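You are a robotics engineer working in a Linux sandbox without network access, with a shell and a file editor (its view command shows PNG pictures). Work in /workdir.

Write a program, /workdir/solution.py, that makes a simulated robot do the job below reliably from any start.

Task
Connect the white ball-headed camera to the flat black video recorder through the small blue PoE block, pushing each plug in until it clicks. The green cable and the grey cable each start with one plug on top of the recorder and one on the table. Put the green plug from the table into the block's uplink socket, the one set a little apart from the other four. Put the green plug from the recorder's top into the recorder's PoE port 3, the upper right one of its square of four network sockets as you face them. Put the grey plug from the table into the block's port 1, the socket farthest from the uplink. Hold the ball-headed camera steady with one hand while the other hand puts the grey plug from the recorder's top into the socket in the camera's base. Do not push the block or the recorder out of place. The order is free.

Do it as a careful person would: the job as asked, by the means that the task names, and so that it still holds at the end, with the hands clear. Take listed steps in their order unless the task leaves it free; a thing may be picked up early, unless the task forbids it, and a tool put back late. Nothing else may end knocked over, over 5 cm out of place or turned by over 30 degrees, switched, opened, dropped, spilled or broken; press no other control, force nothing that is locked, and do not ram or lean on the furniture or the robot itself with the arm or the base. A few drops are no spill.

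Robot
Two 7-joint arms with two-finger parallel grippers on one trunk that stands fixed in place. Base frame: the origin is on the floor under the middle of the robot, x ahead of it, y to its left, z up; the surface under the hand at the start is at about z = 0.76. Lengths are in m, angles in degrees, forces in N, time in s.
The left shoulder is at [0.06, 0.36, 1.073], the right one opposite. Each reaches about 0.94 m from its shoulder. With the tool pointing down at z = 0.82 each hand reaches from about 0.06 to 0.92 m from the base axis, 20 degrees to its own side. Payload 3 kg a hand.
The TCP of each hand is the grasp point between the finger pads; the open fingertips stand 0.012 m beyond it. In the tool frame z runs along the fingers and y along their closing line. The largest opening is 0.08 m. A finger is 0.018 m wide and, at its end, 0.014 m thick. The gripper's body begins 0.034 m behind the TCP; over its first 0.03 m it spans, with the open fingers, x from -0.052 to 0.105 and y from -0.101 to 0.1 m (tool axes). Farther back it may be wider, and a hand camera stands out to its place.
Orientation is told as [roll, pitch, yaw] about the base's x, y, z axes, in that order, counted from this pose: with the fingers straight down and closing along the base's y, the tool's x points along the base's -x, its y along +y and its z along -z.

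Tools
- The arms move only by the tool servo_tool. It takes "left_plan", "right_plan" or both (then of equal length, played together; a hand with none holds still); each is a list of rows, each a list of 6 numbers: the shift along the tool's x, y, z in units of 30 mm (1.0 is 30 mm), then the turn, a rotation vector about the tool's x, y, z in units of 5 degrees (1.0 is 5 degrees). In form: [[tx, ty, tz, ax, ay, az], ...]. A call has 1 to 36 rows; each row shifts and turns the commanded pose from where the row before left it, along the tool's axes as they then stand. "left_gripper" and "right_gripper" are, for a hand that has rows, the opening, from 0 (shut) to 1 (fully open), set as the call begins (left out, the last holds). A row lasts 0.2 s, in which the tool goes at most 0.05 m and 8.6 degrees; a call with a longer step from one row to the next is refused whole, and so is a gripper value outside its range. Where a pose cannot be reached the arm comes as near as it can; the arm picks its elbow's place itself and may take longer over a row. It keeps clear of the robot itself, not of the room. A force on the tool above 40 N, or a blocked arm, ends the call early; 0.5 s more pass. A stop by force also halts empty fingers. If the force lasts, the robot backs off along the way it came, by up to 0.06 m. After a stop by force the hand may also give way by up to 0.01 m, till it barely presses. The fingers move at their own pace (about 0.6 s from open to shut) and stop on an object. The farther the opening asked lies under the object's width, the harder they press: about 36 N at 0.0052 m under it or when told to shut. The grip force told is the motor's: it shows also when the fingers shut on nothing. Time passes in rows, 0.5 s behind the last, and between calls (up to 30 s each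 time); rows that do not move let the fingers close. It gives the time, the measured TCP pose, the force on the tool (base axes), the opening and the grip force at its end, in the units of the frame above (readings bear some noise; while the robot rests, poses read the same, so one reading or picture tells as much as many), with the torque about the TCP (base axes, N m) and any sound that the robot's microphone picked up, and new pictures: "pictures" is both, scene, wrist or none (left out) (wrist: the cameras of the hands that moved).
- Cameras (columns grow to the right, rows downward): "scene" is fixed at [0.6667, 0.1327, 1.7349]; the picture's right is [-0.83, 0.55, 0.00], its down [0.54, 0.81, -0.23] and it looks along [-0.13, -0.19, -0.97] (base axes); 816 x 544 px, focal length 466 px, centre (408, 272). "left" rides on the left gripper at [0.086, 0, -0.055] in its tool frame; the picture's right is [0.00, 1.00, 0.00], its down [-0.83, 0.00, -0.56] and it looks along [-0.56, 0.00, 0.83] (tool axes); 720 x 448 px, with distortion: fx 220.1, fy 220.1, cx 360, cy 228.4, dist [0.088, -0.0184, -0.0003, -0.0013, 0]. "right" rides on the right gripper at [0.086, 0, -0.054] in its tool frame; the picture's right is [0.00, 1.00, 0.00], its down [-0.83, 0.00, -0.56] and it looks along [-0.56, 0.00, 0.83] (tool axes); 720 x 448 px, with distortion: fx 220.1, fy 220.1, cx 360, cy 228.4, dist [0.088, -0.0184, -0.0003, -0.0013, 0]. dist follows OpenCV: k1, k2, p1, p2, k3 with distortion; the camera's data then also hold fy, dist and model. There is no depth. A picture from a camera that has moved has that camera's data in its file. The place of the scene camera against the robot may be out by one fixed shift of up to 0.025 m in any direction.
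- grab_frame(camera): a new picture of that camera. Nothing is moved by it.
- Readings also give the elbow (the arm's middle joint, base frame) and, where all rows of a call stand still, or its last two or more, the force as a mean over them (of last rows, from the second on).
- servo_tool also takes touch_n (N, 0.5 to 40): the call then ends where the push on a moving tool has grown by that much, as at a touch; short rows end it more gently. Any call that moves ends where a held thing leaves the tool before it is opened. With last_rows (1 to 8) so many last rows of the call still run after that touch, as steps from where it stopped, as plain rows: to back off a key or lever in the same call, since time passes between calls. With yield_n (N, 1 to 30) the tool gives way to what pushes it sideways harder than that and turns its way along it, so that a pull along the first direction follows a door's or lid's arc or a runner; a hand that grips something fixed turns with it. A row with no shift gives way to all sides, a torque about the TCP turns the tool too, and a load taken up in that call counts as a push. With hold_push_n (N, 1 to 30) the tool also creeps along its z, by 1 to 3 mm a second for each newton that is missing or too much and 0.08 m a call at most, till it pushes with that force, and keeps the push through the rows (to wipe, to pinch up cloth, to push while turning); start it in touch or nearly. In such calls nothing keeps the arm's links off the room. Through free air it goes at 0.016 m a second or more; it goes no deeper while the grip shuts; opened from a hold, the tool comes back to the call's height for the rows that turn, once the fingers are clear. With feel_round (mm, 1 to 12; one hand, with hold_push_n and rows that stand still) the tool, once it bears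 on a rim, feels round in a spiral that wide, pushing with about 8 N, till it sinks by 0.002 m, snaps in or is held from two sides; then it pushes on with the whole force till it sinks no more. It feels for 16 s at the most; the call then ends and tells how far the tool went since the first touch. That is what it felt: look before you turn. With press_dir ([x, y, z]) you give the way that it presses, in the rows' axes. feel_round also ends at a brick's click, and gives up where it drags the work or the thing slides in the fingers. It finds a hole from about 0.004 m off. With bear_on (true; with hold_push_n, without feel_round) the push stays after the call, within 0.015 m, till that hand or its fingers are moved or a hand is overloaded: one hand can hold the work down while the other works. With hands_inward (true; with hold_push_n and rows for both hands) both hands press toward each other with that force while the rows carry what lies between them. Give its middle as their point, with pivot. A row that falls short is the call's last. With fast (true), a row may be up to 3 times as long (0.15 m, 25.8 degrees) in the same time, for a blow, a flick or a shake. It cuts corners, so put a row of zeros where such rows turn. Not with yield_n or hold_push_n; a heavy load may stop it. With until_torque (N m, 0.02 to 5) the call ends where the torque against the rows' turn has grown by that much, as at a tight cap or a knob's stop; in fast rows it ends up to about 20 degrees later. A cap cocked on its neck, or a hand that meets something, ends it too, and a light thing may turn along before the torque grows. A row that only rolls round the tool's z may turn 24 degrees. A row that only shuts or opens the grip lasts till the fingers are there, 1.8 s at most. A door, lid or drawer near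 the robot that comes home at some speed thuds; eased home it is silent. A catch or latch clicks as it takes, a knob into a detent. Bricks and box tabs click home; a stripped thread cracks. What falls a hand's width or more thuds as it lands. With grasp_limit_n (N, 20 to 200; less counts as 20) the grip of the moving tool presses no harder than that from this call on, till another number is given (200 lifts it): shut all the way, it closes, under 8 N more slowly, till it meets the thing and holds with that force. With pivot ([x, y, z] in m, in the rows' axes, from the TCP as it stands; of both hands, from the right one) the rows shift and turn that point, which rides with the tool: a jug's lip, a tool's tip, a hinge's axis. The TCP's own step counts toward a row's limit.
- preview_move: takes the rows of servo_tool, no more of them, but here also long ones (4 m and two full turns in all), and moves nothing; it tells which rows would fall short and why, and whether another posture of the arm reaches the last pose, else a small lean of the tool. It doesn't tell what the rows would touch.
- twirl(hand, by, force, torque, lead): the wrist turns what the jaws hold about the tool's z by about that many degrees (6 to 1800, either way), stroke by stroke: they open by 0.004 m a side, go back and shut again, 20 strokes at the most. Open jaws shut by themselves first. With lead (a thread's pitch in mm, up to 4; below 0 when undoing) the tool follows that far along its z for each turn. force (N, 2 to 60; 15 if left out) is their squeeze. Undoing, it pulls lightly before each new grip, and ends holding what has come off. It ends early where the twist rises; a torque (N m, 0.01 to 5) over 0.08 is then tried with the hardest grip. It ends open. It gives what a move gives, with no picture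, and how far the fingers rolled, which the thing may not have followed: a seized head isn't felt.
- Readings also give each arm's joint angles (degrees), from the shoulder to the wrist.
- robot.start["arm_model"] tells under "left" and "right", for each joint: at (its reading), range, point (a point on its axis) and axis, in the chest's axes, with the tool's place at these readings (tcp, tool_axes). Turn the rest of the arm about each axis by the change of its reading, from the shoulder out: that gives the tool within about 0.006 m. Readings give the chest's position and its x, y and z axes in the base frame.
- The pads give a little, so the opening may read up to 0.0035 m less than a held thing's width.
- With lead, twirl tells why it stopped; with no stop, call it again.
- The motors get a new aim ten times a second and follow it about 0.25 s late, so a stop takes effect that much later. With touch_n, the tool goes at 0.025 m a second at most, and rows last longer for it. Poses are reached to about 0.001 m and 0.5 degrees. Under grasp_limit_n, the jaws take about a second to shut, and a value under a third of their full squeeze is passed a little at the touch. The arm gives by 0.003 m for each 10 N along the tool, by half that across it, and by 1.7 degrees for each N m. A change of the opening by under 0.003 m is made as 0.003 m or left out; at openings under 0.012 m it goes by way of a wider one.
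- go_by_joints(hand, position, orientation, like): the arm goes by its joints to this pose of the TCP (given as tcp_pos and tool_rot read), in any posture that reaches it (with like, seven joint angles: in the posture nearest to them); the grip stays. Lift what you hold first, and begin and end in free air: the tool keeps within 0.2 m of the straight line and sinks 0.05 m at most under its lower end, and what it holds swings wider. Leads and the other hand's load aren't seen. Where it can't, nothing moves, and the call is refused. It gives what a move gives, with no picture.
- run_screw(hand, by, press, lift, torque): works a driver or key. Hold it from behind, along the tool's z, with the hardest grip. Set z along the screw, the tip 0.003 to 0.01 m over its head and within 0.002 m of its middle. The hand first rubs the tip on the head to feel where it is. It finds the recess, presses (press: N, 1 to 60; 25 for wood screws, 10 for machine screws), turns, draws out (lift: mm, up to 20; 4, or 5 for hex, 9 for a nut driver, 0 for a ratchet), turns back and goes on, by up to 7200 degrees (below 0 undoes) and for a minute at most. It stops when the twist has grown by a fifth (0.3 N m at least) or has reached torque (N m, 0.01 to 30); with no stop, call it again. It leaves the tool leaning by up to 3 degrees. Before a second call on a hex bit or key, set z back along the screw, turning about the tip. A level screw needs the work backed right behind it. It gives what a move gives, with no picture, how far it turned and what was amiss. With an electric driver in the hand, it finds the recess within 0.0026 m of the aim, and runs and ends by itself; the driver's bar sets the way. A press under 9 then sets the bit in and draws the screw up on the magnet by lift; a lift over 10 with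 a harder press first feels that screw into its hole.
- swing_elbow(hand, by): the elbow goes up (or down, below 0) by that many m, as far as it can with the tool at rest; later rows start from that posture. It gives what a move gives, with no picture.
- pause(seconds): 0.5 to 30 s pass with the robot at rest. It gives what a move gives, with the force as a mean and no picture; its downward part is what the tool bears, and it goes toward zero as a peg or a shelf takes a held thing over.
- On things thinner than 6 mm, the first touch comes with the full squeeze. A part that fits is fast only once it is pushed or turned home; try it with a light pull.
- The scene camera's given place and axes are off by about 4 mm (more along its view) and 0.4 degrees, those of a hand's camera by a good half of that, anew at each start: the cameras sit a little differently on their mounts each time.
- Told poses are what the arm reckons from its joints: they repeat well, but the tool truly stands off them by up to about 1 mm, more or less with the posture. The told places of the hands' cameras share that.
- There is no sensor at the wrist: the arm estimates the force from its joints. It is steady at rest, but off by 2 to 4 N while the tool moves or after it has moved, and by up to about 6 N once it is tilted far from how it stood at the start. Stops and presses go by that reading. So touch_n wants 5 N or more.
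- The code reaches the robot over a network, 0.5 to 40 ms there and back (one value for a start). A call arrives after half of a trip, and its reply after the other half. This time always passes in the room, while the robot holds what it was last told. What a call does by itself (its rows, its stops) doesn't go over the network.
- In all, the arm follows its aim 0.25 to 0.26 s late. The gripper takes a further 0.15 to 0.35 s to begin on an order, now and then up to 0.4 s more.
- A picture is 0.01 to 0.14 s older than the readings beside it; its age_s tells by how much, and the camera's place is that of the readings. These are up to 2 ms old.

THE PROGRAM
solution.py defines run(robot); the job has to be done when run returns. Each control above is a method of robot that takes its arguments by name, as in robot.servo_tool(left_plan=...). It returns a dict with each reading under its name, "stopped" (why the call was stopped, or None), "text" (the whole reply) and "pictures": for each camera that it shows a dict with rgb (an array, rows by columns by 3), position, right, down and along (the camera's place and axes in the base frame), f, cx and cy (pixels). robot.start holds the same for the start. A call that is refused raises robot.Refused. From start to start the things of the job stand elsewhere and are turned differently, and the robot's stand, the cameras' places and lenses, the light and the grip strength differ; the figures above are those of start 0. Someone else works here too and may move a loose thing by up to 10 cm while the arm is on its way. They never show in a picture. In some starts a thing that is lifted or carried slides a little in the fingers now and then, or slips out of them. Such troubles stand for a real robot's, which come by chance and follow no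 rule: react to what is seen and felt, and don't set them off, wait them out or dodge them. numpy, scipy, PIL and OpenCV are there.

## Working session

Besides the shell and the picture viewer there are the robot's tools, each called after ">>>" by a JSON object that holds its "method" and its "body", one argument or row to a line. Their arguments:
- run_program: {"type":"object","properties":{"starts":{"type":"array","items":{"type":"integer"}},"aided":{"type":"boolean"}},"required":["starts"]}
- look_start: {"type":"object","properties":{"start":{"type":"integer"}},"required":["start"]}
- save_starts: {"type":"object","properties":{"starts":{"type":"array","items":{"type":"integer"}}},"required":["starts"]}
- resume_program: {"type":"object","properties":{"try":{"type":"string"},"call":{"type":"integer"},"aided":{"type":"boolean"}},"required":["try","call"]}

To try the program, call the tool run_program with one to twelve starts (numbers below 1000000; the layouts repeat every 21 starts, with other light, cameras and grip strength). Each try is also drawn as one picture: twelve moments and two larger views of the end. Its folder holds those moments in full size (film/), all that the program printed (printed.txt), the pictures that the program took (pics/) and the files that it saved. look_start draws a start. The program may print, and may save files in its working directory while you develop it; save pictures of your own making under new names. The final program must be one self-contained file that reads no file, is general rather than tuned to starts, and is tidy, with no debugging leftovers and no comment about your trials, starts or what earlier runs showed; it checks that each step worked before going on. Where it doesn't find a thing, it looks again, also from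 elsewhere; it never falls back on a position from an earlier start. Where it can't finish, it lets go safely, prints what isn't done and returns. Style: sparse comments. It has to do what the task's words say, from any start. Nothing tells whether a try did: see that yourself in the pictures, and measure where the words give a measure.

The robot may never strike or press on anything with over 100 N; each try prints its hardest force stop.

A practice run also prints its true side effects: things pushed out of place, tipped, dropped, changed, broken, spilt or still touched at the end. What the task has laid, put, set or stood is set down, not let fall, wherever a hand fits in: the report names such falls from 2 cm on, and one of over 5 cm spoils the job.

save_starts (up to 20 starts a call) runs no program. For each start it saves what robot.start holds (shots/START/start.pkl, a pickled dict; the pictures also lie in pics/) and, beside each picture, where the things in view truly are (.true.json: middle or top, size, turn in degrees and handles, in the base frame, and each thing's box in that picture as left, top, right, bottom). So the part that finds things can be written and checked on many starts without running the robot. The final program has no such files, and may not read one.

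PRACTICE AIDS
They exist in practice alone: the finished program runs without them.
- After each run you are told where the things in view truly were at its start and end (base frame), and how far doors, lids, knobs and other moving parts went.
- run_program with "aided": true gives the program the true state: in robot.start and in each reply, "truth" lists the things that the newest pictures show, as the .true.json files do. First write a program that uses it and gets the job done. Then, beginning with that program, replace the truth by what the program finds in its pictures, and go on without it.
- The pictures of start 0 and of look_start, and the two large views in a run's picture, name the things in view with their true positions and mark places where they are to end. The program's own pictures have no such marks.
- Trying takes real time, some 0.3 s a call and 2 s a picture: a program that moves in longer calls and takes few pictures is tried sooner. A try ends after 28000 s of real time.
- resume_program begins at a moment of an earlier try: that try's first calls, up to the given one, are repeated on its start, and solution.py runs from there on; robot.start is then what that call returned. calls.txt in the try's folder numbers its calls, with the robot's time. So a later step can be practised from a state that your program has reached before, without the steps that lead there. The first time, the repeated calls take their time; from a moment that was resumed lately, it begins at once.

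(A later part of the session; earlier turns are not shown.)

```bash
cd /workdir; ls; ls dev runs; wc -l dev/p*.py; cat dev/build.py dev/devlog.py dev/p1_geom.py dev/p2_edges.py
```

```text
dev
pics
runs
shots
solution.py
start0
view
dev:
base.py
build.py
devlog.py
dv.py
e1.py
e2.py
e3.py
e4.py
e5.py
p1_geom.py
p2_edges.py
p3_hand.py
p4_models.py
p5_find.py
p6_arm.py
p7_task.py
summ.py
t_block.py
t_find.py
t_find2.py
t_fing.py
t_plug.py
t_top.py
t_tur.py
tile.py
tile2.py
vis0.py

runs:
003_start14
004_start14
005_start4
006_start14
007_start0
007_start1
007_start17
007_start4
007_start8
007_start9
   89 dev/p1_geom.py
  179 dev/p2_edges.py
   38 dev/p3_hand.py
  123 dev/p4_models.py
  145 dev/p5_find.py
  117 dev/p6_arm.py
  207 dev/p7_task.py
  898 total
import glob, sys
parts = [open(f).read() for f in sorted(glob.glob('/workdir/dev/p[0-9]_*.py'))]
if 'final' in sys.argv:
    text = ''.join(l for l in ''.join(parts).splitlines(True) if not l.rstrip().endswith('#DEV'))
else:
    extra = [open('/workdir/dev/' + a).read() for a in sys.argv[1:]]
    text = parts[0] + open('/workdir/dev/devlog.py').read() + ''.join(parts[1:]) + '\n\n'.join([''] + extra)
compile(text, 'solution.py', 'exec')
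open('/workdir/solution.py', 'w').write(text)
print(len(text.splitlines()), 'lines')
import json as _json
np.set_printoptions(suppress=True, precision=2, linewidth=250)
_LOG = []
def show(T):
    return None if T is None else np.r_[T[:3, 3] / MM, angles(T)]
def log(*a):
    line = " ".join(" ".join(str(v).split()) for v in a)
    if globals().get('QUIET'): return
    if globals().get('OFFLINE'): print(line); return
    with open("log.txt", "a") as f: f.write(line + "\n")
_N = [0]
def dump(arm, picture):
    import pickle
    _N[0] += 1
    p = picture["pictures"][arm.hand]
    T = {t["name"]: t for t in picture.get("truth", [])}
    cv2.imwrite(f"v{_N[0]:03d}.png", p["rgb"][:, :, ::-1])
    pickle.dump(({k: v for k, v in p.items() if k != "rgb"}, arm.hand, arm.width(), arm.held, arm.eye.told, arm.eye.seat, T), open(f"v{_N[0]:03d}.pkl", "wb"))
    c = arm.at()[:3, 3]
    near = [(n.replace("network ", "").replace("turret ", ""), [round(1000 * x) for x in t["centre"]], round(t["yaw"] + 90), t["tilt"]) for n, t in T.items()
            if "yaw" in t and n.endswith(("plug", "port")) and np.linalg.norm(np.array(t["centre"]) - c) < 0.085]
    log("PIC", _N[0], arm.hand, near or "")


"""Wires a turret camera to a video recorder through a PoE block.

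Things are found in the hand cameras' pictures by fitting edge models of their shapes. A pose is a
4x4 matrix; a thing's x axis is the way a plug goes in, its z axis is up. Models are in millimetres.
"""
import itertools

import cv2
import numpy as np
from scipy.spatial.transform import Rotation

MM = 0.001
EX, EY, EZ = np.eye(3)
DOWN = np.diag([-1.0, 1.0, -1.0])
HANDS = ("left", "right")


# ---------------------------------------------------------------- poses

def pose(p=(0, 0, 0), yaw=0.0, pitch=0.0, roll=0.0):
    """Pitch raises the x axis."""
    T = np.eye(4)
    T[:3, :3] = Rotation.from_euler("xyz", [roll, -pitch, yaw], degrees=True).as_matrix()
    T[:3, 3] = p
    return T


def tool(p=(0, 0, 0), yaw=0.0, lean=0.0, roll=0.0):
    """Fingers down, leaning forward by lean."""
    T = pose(p, yaw, lean, roll)
    T[:3, :3] = T[:3, :3] @ DOWN
    return T


def shifted(T, x=0.0, y=0.0, z=0.0):
    return T @ pose((x, y, z))


def raised(T, z):
    return pose((0, 0, z)) @ T


def at_least(T, z):
    return raised(T, max(z - T[2, 3], 0.0))


def angles(T):
    """Yaw, pitch and roll as pose() takes them."""
    roll, pitch, yaw = Rotation.from_matrix(T[:3, :3]).as_euler("xyz", degrees=True)
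    return yaw, -pitch, roll


def heading(T):
    return np.degrees(np.arctan2(T[1, 0], T[0, 0]))


def level(T):
    return pose(T[:3, 3], heading(T))


def wrap(angle):
    return (angle + 180.0) % 360.0 - 180.0


def inv(T):
    return np.linalg.inv(T)


def place(T, points):
    return points @ T[:3, :3].T + T[:3, 3]


def apart(A, B):
    return float(np.linalg.norm(A[:3, 3] - B[:3, 3]))


def turn_between(A, B):
    return float(np.degrees(Rotation.from_matrix(A[:3, :3].T @ B[:3, :3]).magnitude()))


def nudges(q, pivot=(0, 0, 0)):
    """Poses from rows of (x, y, z in mm, roll, pitch, yaw in degrees), turning about pivot (mm)."""
    q = np.atleast_2d(q)
    T = np.tile(np.eye(4), (len(q), 1, 1))
    T[:, :3, :3] = Rotation.from_euler("xyz", q[:, 3:] * [1, -1, 1], degrees=True).as_matrix()
    T[:, :3, 3] = (q[:, :3] + pivot - T[:, :3, :3] @ pivot) * MM
    return T


# ---------------------------------------------------------------- pictures and edge fitting

class View:
    """A picture with the pose of its camera (axes: right, down, along)."""

    def __init__(self, picture, camera=None):
        self.camera = self.told_camera(picture) if camera is None else camera
        self.rgb = np.asarray(picture["rgb"], np.float32)
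        self.focal = np.array([picture["f"], picture.get("fy", picture["f"])])
        self.centre = np.array([picture["cx"], picture["cy"]])
        self.dist = np.asarray(picture.get("dist", np.zeros(5)), float)
        self.grey = cv2.GaussianBlur(self.rgb @ np.float32([0.3, 0.55, 0.15]), (0, 0), 0.6)
        self.free = np.ones(self.grey.shape, np.float32)
        self.slopes = {}

    @staticmethod
    def told_camera(picture):
        u, _, v = np.linalg.svd(np.array([picture[k] for k in ("right", "down", "along")], float).T)
        camera = pose(picture["position"])
        camera[:3, :3] = u @ v
        return camera

    def project(self, points):
        q = (points - self.camera[:3, 3]) @ self.camera[:3, :3]
        depth = np.maximum(q[..., 2], 1e-3)
        x, y = q[..., 0] / depth, q[..., 1] / depth
        r = np.minimum(x * x + y * y, 4.0)
        k1, k2, p1, p2 = self.dist[:4]
        gain = 1 + r * (k1 + r * k2)
        u = x * gain + 2 * p1 * x * y + p2 * (r + 2 * x * x)
        v = y * gain + 2 * p2 * x * y + p1 * (r + 2 * y * y)
        return np.clip(np.stack([u, v], -1) * self.focal + self.centre, -5000, 5000)

    def cover(self, points):
        """Marks what lies behind the hull of these points as not seen."""
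        hull = cv2.convexHull(np.round(self.project(points)).astype(np.int32))
        cv2.fillConvexPoly(self.free, hull, 0.0)

    def slope(self, blur):
        """The brightness gradient, squashed to a length below one."""
        if blur not in self.slopes:
            image = cv2.GaussianBlur(np.sqrt(self.grey + 10), (0, 0), blur)
            g = np.dstack([cv2.Sobel(image, -1, 1, 0), cv2.Sobel(image, -1, 0, 1)]) / 8
            self.slopes[blur] = g / (np.linalg.norm(g, axis=2, keepdims=True) + 0.25 / (0.5 + blur))
        return self.slopes[blur]


def sample(image, uv, how=cv2.INTER_LINEAR):
    flat = uv.reshape(-1, 2).astype(np.float32)
    padded = np.zeros((-(-len(flat) // 1024) * 1024, 2), np.float32)
    padded[:len(flat)] = flat
    values = cv2.remap(image, padded.reshape(-1, 1024, 2), None, how)
    return values.reshape(len(padded), -1)[:len(flat)].reshape(uv.shape[:-1] + image.shape[2:])


def edge(a, b, bright, pieces=1):
    """Rows of (start, end, way to the brighter side) along a straight edge."""
    ends = np.linspace(np.array(a, float), np.array(b, float), pieces + 1)
    return [(p, q, np.array(bright, float)) for p, q in zip(ends, ends[1:])]


def mirrored(edges):
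    return edges + [tuple(v * [1, -1, 1] for v in e) for e in edges]


def corners(low, high):
    return np.array(list(itertools.product(*zip(low, high))), float) * MM


class Model:
    """Edges that are taken to be in sight."""

    def __init__(self, edges):
        self.edges = np.array(edges) * MM
        self.size = len(edges)

    def seen(self, T, view):
        return self.edges


class Solid(Model):
    """A bright thing of which the outline counts: the creases that a line of sight passes by."""
    margin, depth = 0.3, 40.0

    def holds(self, x, y, z):
        raise NotImplementedError

    def creases(self, eye):
        return self.edges / MM

    def seen(self, T, view):
        eye = place(inv(T), view.camera[:3, 3]) / MM
        edges = self.creases(eye)
        beside = edges[:, :2].mean(1) - self.margin * edges[:, 2]
        rays = (eye - beside) / np.linalg.norm(eye - beside, axis=1, keepdims=True)
        points = beside[:, None] + np.linspace(-self.depth, self.depth, 160)[:, None] * rays[:, None]
        return edges[~self.holds(*np.moveaxis(points, -1, 0)).any(1)] * MM


def in_picture(edges, T, view):
    """Middles, half spans and bright-side normals, in pixels, of edges at one pose or many."""
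    R, p = T[..., :3, :3], T[..., None, :3, 3]
    middle = edges[:, :2].mean(1)
    a, b, c = (view.project(v @ np.swapaxes(R, -1, -2) + p) for v in (edges[:, 0], edges[:, 1], middle + edges[:, 2]))
    middle, half = (a + b) / 2, (b - a) / 2
    normal = half[..., ::-1] * [1, -1] / (np.linalg.norm(half, axis=-1, keepdims=True) + 1e-9)
    return middle, half, normal * np.sign(((c - middle) * normal).sum(-1, keepdims=True))


def agreement(model, poses, views, blur=0.5):
    """For each pose, how well the pictures bear out the model's edges, from -1 to 1."""
    total, count = np.zeros(len(poses)), np.zeros(len(poses))
    for view in views:
        edges = model.seen(poses[len(poses) // 2], view)
        for i in range(0, len(poses), 4000):
            middle, half, normal = in_picture(edges, poses[i:i + 4000], view)
            for along in (-0.5, 0.5):
                uv = middle + along * half
                free = sample(view.free, uv)
                total[i:i + 4000] += (free * (sample(view.slope(blur), uv) * normal).sum(-1)).sum(-1)
                count[i:i + 4000] += free.sum(-1)
    return total / np.maximum(count, model.size)


def search(model, T, views, blur=0.5, pivot=(0, 0, 0), **spans):
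    """The best pose on a grid around T; spans are x=(reach, step) and so on, in mm and degrees."""
    axes = []
    for name in ("x", "y", "z", "roll", "pitch", "yaw"):
        reach, step = spans.get(name, (0, 1))
        axes.append(np.arange(-round(reach / step), round(reach / step) + 1) * step)
    poses = T @ nudges(np.stack(np.meshgrid(*axes, indexing="ij"), -1).reshape(-1, 6), pivot)
    scores = agreement(model, poses, views, blur)
    return poses[scores.argmax()], scores.max()


def find_edges(edges, T, view, reach):
    """Where each edge truly lies in the picture, with its normal and a weight."""
    middle, half, normal = in_picture(edges, T, view)
    steps = np.arange(-reach - 0.75, reach + 0.76, 0.25)
    uv = (middle[:, None, None] + np.linspace(-0.85, 0.85, 7)[:, None, None] * half[:, None, None]
          + steps[:, None] * normal[:, None, None])
    profile = sample(view.grey, uv, cv2.INTER_CUBIC).mean(1)
    slope, steps = profile[:, 4:] - profile[:, :-4], steps[2:-2]
    inner = slope[:, 1:-1]
    peaks = np.where((inner >= slope[:, :-2]) & (inner >= slope[:, 2:]), inner, 0)
    peaks = peaks * np.exp(-0.5 * (steps[1:-1] / reach) ** 2)
    k, rows = peaks.argmax(1) + 1, np.arange(len(edges))
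    before, top, after = slope[rows, k - 1], slope[rows, k], slope[rows, k + 1]
    offset = steps[k] + 0.125 * np.clip((after - before) / np.maximum(2 * top - before - after, 1e-6), -1, 1)
    contrast = np.maximum(peaks.max(1), 0) / np.sqrt(np.maximum(profile[rows, k + 2], 0) + 20)
    length = 2 * np.linalg.norm(half, axis=1)
    free = sample(view.free, uv[:, ::3, len(steps) // 2 + 2]).min(1) > 0.99
    weight = contrast ** 2 / (contrast ** 2 + 0.5) * np.minimum(length / 6, 1) * free
    return middle + offset[:, None] * normal, normal, weight, free


def fit(model, T, views, slack, pivot=(0, 0, 0), reaches=(2.5, 1.5, 1.25)):
    """Refines a pose. slack: how far it may be off T along each axis (mm, degrees).

    Gives the pose and the share of the visible edges that were found in place."""
    slack = np.maximum(np.array(slack, float), 1e-4)
    q = np.zeros(6)
    probes = np.vstack([np.zeros(6), 0.01 * np.eye(6)])
    for reach in reaches:
        now = T @ nudges(q, pivot)[0]
        sets = [(view, model.seen(now, view)) for view in views]
        found = [find_edges(edges, now, view, reach) for view, edges in sets]
        target, normal, weight, free = (np.concatenate(part) for part in zip(*found))
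        for _ in range(4):
            poses = T @ nudges(q + probes, pivot)
            middle = np.concatenate([in_picture(edges, poses, view)[0] for view, edges in sets], 1)
            miss = ((middle - target) * normal).sum(-1)
            J = (miss[1:] - miss[0]).T / 0.01
            w = weight / (1 + (miss[0] / (0.3 * reach)) ** 2) / 0.25 ** 2
            q = q - np.linalg.solve(J.T @ (w[:, None] * J) + np.diag(slack ** -2), J.T @ (w * miss[0]) + q / slack ** 2)
    good = (np.abs(miss[0]) < 0.8) & (weight > 0.15)
    return T @ nudges(q, pivot)[0], good.sum() / max(free.sum(), model.size / 2)
```

```bash
cd /workdir; cat dev/p3_hand.py dev/p4_models.py dev/p5_find.py
```

```text
# ---------------------------------------------------------------- the hand cameras

def finger_model(width):
    h = width / MM / 2
    return Model(mirrored(
        edge((8.7, h + 9.73, -3), (8.7, h + 9.73, 9), EY, 3)
        + edge((8.7, h + 14.76, -3), (8.7, h + 14.76, 9), -EY, 2)
        + edge((8.7, h + 9.5, 10.45), (8.7, h + 13, 10.45), -EZ)
        + edge((-7, h + 8.5, -5.17), (7, h + 8.5, -5.17), EY - EZ, 3)
        + edge((9.5, h + 15.44, -5.5), (9.5, h + 24.91, -19.5), -EY, 3)
        + edge((10, h + 25.96, -22), (10, h + 25.96, -28), -EY)))


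class Eye:
    """A hand camera, its seat on the hand measured from the open fingers in its own picture."""

    def __init__(self, picture, hand_pose, width):
        view, model = View(picture), finger_model(width)
        guess, _ = search(model, hand_pose, [view], 1.2, x=(7, 1.4), y=(7, 0.7), z=(7, 0.7))
        seen, self.share = fit(model, guess, [view], (2.5, 2.5, 2.5, 0.3, 0.3, 0.3))
        self.told = inv(hand_pose) @ view.camera
        self.seat = inv(seen) @ view.camera

    def view(self, picture, width):
        hand = View.told_camera(picture) @ inv(self.told)
        view = View(picture, hand @ self.seat)
        view.hand = hand
        h = width / MM / 2
        for side in (1, -1):
            tip = corners((-9.5, h - 0.8, -7), (9.5, h + 16, 12.5)) * [1, side, 1]
            arm = corners((-11, h + 8, -7), (11, h + 17, -5)) * [1, side, 1]
            root = corners((-13, h + 5, -36), (13, h + 28, -19)) * [1, side, 1]
            view.cover(place(hand, tip))
            view.cover(place(hand, np.vstack([arm, root])))
        view.cover(place(hand, corners((-50, -100, -36), (14, 100, -34))))
        return view


# ---------------------------------------------------------------- the things

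TABLE = 0.76
RECORDER_HEIGHT = 0.047
PLUG_HEIGHT = 0.005


def outline(x0, x1, y0, y1, z, pieces):
    return (edge((x0, y0 + 3, z), (x0, y1 - 3, z), EX + EZ, pieces) + edge((x1, y0 + 3, z), (x1, y1 - 3, z), -EX, pieces)
            + edge((x0 + 3, y0, z), (x1 - 3, y0, z), EY, pieces) + edge((x0 + 3, y1, z), (x1 - 3, y1, z), -EY, pieces))


def ring(centre, radius, axis, lift=0.0, pieces=28):
    axis = axis / np.linalg.norm(axis)
    u = np.cross(axis, EY + 0.01 * EX)
    u /= np.linalg.norm(u)
    turn = np.linspace(0, 2 * np.pi, pieces + 1)[:, None]
    out = np.cos(turn) * u + np.sin(turn) * np.cross(axis, u)
    points = np.array(centre) + radius * out
    return [(points[i], points[i + 1], lift * axis - (out[i] + out[i + 1]) / 2) for i in range(pieces)]


def hole(half, top, bottom):
    return (mirrored(edge((0, half, bottom + 0.8), (0, half, 1.5), EY))
            + edge((0, -2.5, top), (0, 2.5, top), EZ) + edge((0, -5, bottom), (0, 5, bottom), -EZ, 2))


def rim(half, top, bottom):
    return (mirrored(edge((0, half, -5), (0, half, 5), -EY, 2))
            + edge((0, -6.5, top), (0, 6.5, top), -EZ, 2) + edge((0, -6.5, bottom), (0, 6.5, bottom), EZ, 2))


def set_at(edges, where, up=1):
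    flip = np.array([1, 1, up])
    return [(a * flip + where, b * flip + where, bright * flip) for a, b, bright in edges]


class TurretShape(Solid):
    BASE, BASE_TOP, BALL, BALL_HEIGHT, MOUTH, HOUSING = 48.5, 22.8, 36.5, 51.5, -62.8, 14.1
    margin, depth = 1.2, 110.0

    def __init__(self):
        x, y, z = self.MOUTH, self.HOUSING, self.BASE_TOP
        super().__init__(ring((0, 0, z), self.BASE, EZ, -1) + ring((0, 0, 0), self.BASE, EZ, 1) + mirrored(
            edge((x, y, z), (-47, y, z), -EY - EZ, 2) + edge((x, y, 0), (-47, y, 0), EZ - EY, 2)
            + edge((x, y, 1), (x, y, z - 1), EX - EY, 3)
            + edge((x, 0, z), (x, y - 1, z), EX - EZ, 2) + edge((x, 0, 0), (x, y - 1, 0), EX + EZ, 2)))
        self.size = 24

    def holds(self, x, y, z):
        base = (np.hypot(x, y) < self.BASE) | (x > self.MOUTH) & (x < 0) & (abs(y) < self.HOUSING)
        ball = x ** 2 + y ** 2 + (z - self.BALL_HEIGHT) ** 2 < self.BALL ** 2
        lens = (x + 18) ** 2 + y ** 2 + (z - self.BALL_HEIGHT - 6) ** 2 < 27 ** 2
        return base & (z > 0) & (z < self.BASE_TOP) | ball | lens

    def creases(self, eye):
        way = eye - self.BALL_HEIGHT * EZ
        near = self.BALL ** 2 / (way @ way)
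        ball = ring(self.BALL_HEIGHT * EZ + near * way, self.BALL * np.sqrt(1 - near), way, 0, 20)
        return np.concatenate([self.edges / MM, ball])


class TurretFront(TurretShape):
    """The outline together with the socket."""

    def __init__(self):
        super().__init__()
        x, y, z = self.MOUTH, self.HOUSING, self.BASE_TOP
        self.marks = np.array(set_at(HOLE, TURRET_SOCKET) * 2 + edge((x, 1 - y, z), (x, y - 1, z), EZ, 4)) * MM

    def seen(self, T, view):
        return np.concatenate([super().seen(T, view), self.marks])


class PlugFront(Solid):
    """The nose and latch of a plug as they show between the fingers."""

    def __init__(self):
        def top(x, y):
            return x, y, self.latch(x)
        super().__init__(mirrored(
            edge((10, 5.8, 2.7), (22, 5.8, 2.7), -EY - EZ, 2) + edge((22.5, 3.7, 2.7), (22.5, 5.4, 2.7), -EX - EZ)
            + edge(top(22.5, 0), top(22.5, 2.7), -EX - EZ) + edge(top(13, 3.05), top(22, 3.05), -EY - EZ)
            + edge((22.5, 3.05, 3), top(22.5, 3.05), -EX - EY)
            + edge(top(4.5, 0), top(4.5, 1.4), EX - EZ) + edge(top(12.5, 2), top(12.5, 3), EX - EZ)
            + edge((12.5, 3.05, 4), top(12.5, 3.05), EX - EY) + edge((4.5, 1.6, 6), top(4.5, 1.6), EX - EY)
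            + edge((2, 3.8, 5), (2, 6, 5), -EX - EZ)))
        self.size = 8

    @staticmethod
    def latch(x):
        return 4.3 + 0.16 * (22.5 - x)

    def holds(self, x, y, z):
        y = abs(y)
        latch = (z < self.latch(x)) & ((x > 12.5) & (y < 3.05) | (x > 4.5) & (y < 1.6))
        return (x > -11) & (x < 22.5) & (z > -5) & ((x < 2) & (y < 6.7) & (z < 5) | (y < 5.8) & (z < 2.7) | latch)


HOLE = hole(6.2, 4.7, -4.8)
NOSE = 22.5
PLUG = Model(mirrored(
    edge((6, 5.8, 2.7), (21, 5.8, 2.7), -EY, 3) + edge((-9, 6.75, 3.5), (1, 6.75, 3.5), -EY, 2)
    + edge((-12, 5.5, 1), (-22, 3.9, 0), -EY, 2) + edge((-24, 2.75, 0), (-30, 2.75, 0), -EY)
    + edge((NOSE, 3.7, 2.7), (NOSE, 5.4, 2.7), -EX - EZ) + edge((NOSE, 0, 4.3), (NOSE, 2.6, 4.3), -EX - EZ)))
PLUG_FRONT = PlugFront()

UPLINK, BLOCK_PORT_1 = (-40, -43, 14.4), (-40, 47, 14.4)
BLOCK_TOP = outline(-40, 39, -63, 63, 30, 8)
BLOCK_FACE = Model(edge((-40, -60, 30), (-40, 60, 30), EZ, 8) + [
    e for y in (-43, -13, 7, 27, 47) for e in set_at(rim(8.15, 6.85, -6.85) + HOLE, (-40, y, 14.4))])

RECORDER_PORT_3 = (-143, 129, 31.2)
RECORDER_TOP = outline(-142.5, 142.5, -187.5, 187.5, 47, 20)
RECORDER_FACE = Model(set_at(
    [e for y in (0, 17) for z, up in ((0, 1), (-13.8, -1)) for e in set_at(HOLE, (0, y, z), up)]
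    + edge((0, 25.2, -19), (0, 25.2, 5), -EY, 3) + edge((0, -8.2, -19), (0, -8.2, 5), EY, 3)
    + edge((0, -7, -20.4), (0, 24, -20.4), EZ, 3) + edge((0, -7, 6.6), (0, 24, 6.6), -EZ, 3)
    + edge((0.5, -70, 15.8), (0.5, 55, 15.8), EZ, 8), RECORDER_PORT_3))

TURRET_SOCKET = (TurretShape.MOUTH, 0, 11.2)


# ---------------------------------------------------------------- finding

def scan(edges, views, z, yaws, step, count):
    """The places on the table where the pictures, laid out on the plane at z, best match a flat outline."""
    xs, ys = np.arange(0.3, 1.12, step), np.arange(-0.62, 0.62, step)
    grid = np.stack(np.meshgrid(xs, ys, [z], indexing="ij"), -1)[:, :, 0]
    field, weight = 0, 0
    for view in views:
        uv = view.project(grid)
        flat = cv2.GaussianBlur(np.sqrt(sample(view.grey, uv) + 10), (0, 0), 0.8)
        g = np.dstack([cv2.Sobel(flat, -1, 0, 1), cv2.Sobel(flat, -1, 1, 0)]) / 8
        g /= cv2.dilate(np.linalg.norm(g, axis=2), np.ones((5, 5)))[..., None] + 0.1
        free = cv2.erode(sample(view.free, uv), np.ones((5, 5)))
        free *= np.linalg.norm(grid - view.camera[:3, 3], axis=2).astype(np.float32) ** -2
        field, weight = field + g * free[..., None], weight + free
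    field = field / (weight[..., None] + 1)
    edges = np.array(edges)[:, :, :2]
    points = np.concatenate([edges[:, 0] * (1 - t) + edges[:, 1] * t for t in (0.17, 0.5, 0.83)]) * MM / step
    normals = np.tile(edges[:, 2] / np.linalg.norm(edges[:, 2], axis=1, keepdims=True), (3, 1))
    half = int(np.linalg.norm(points, axis=1).max()) + 2
    scores = []
    for yaw in yaws:
        R = pose(yaw=yaw)[:2, :2]
        kernel = np.zeros((2 * half + 1, 2 * half + 1, 2), np.float32)
        np.add.at(kernel, tuple(np.round(points @ R.T).astype(int).T + half), normals @ R.T / len(points))
        scores.append(sum(cv2.filter2D(field[..., k], -1, kernel[..., k], borderType=cv2.BORDER_CONSTANT) for k in (0, 1)))
    best, turn = np.max(scores, 0), np.argmax(scores, 0)
    peaks = np.argwhere(best >= cv2.dilate(best, np.ones((half, half))))
    peaks = peaks[np.argsort(-best[tuple(peaks.T)])[:count]]
    return [pose((xs[i], ys[j], z), yaws[turn[i, j]]) for i, j in peaks]


def tint(points, views):
    """The typical colour at these points, with the gripper's white body as (1, 1, 1)."""
    seen = []
    for view in views:
        uv = view.project(points)
        white = np.median(view.rgb[-8:, 300:420], (0, 1)) + 1
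        seen.append((sample(view.rgb, uv) / white)[sample(view.free, uv) > 0.99])
    seen = np.concatenate(seen)
    return np.median(seen, 0) + 0.01 if len(seen) > 3 else np.zeros(3)


def patch(x, y, z):
    return np.array(list(itertools.product(np.linspace(-x, x, 5), np.linspace(-y, y, 5), [z]))) * MM


class Device:
    """A thing with sockets. Its pose has the origin on the table under its middle."""
    turns = (0,)
    pose = None

    def socket(self, where):
        return self.pose @ pose(np.array(where) * MM)

    def find(self, views):
        """Looks over the whole table."""
        span = (3 * self.step / MM, 0.6 * self.step / MM)
        guesses = [raised(T, -self.height) for T in scan(self.top, views, TABLE + self.height, self.yaws, self.step, 8)]
        guesses = [T for T in guesses if self.looks_right(tint(place(T, self.patch), views))]
        guesses = [search(self.body, T @ pose(yaw=turn), views, 1.0, x=span, y=span) for T in guesses for turn in self.turns]
        best, found = self.least, None
        for guess, _ in sorted(guesses, key=lambda g: -g[1])[:3]:
            guess, _ = search(self.body, guess, views, 0.8, x=(3, 1), y=(3, 1), yaw=(5, 1))
            T, _ = fit(self.body, guess, views, (4, 4, 1, 0, 0, 3))
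            score = agreement(self.body, T[None], views, 1.0)[0]
            if score > best:
                best, found = score, T
        log("find", self.name, show(found), round(best, 2))  #DEV
        if found is not None:
            self.pose = found
        return found is not None

    def track(self, views, where, reach, turn):
        """Measures the pose anew from close pictures, if the socket is within reach (mm) of where it was."""
        step = max(reach / 8, 0.5)
        guess, _ = search(self.face, self.pose, views, 0.5 + step / 2, where,
                          x=(reach, 2 * step), y=(reach, step), z=(min(reach, 4) / 2, step), yaw=(turn, 2))
        T, share = fit(self.face, guess, views, (2, 2, 1, 0.15, 0.15, 1.5), where)
        log("track", self.name, show(T @ pose(np.array(where) * MM)), round(share, 2), len(views))  #DEV
        if share > 0.5:
            self.pose = T
        return share > 0.5


class Block(Device):
    name, height, step, least, yaws = "PoE block", 0.03, 0.003, 0.5, np.arange(-90, 90, 4)
    top, body, face, patch = BLOCK_TOP, Model(BLOCK_TOP), BLOCK_FACE, patch(30, 50, 30)

    @staticmethod
    def looks_right(c):
        return c[2] > 1.22 * c[0]


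class Recorder(Device):
    name, height, step, least, yaws = "recorder", RECORDER_HEIGHT, 0.005, 0.36, np.arange(-90, 90, 2)
    top, body, face, patch = RECORDER_TOP, Model(RECORDER_TOP), RECORDER_FACE, patch(120, 160, 47)

    @staticmethod
    def looks_right(c):
        return 0.7 * c.max() < c.min() and c.max() < 0.75 and c[2] < 1.1 * c[1]

    def under(self, T, margin=0.0):
        x, y, _ = place(inv(self.pose), T[:3, 3])
        return abs(x) < 0.1425 + margin and abs(y) < 0.1875 + margin


class Turret(Device):
    name, height, step, least, yaws, turns = "camera", 0.015, 0.003, 0.6, [0], range(0, 360, 12)
    top, body, face, patch = ring((0, 0, 0), TurretShape.BASE, EZ), TurretShape(), TurretFront(), patch(20, 20, 40)

    @staticmethod
    def looks_right(c):
        return c.min() > 0.5


def plug_colour(T, views):
    boot = np.array([(x, y, 4) for x in (-9, -6, -3) for y in (-4, 4)] + [(-14, 0, 3), (-18, 0, 3)]) * MM
    c = tint(place(T, boot), views)
    if c[1] > 1.15 * max(c[0], c[2]):
        return "green"
    return "grey" if c.min() > max(0.72 * c.max(), 0.3) else None


def fit_plug(guess, views, reach, turn):
    """The plug's pose and colour; no colour if no plug lies there."""
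    guess, _ = search(PLUG, guess, views, 0.8, x=(reach, 1), y=(reach, 1), yaw=(turn, 2.5))
    T, _ = fit(PLUG, guess, views, (2, 2, 0.5, 0, 0, 4))
    score = agreement(PLUG, T[None], views)[0]
    return T, score, plug_colour(T, views) if score > 0.5 else None


def find_plugs(views, recorder):
    """Pose, score and colour of the plugs on the table and on the recorder."""
    found = []
    for z in (TABLE + PLUG_HEIGHT, TABLE + RECORDER_HEIGHT + PLUG_HEIGHT):
        on_top = z > TABLE + RECORDER_HEIGHT
        for guess in scan(PLUG.edges / MM, views, z + 0.003, np.arange(0, 360, 10), 0.0016, 24):
            if recorder.under(guess) == on_top:
                found.append(fit_plug(raised(guess, -0.003), views, 3, 7.5))
    found = [plug for plug in found if plug[2]]
    for T, score, colour in found: log("plug", colour, show(T), round(score, 2))  #DEV
    return found
```

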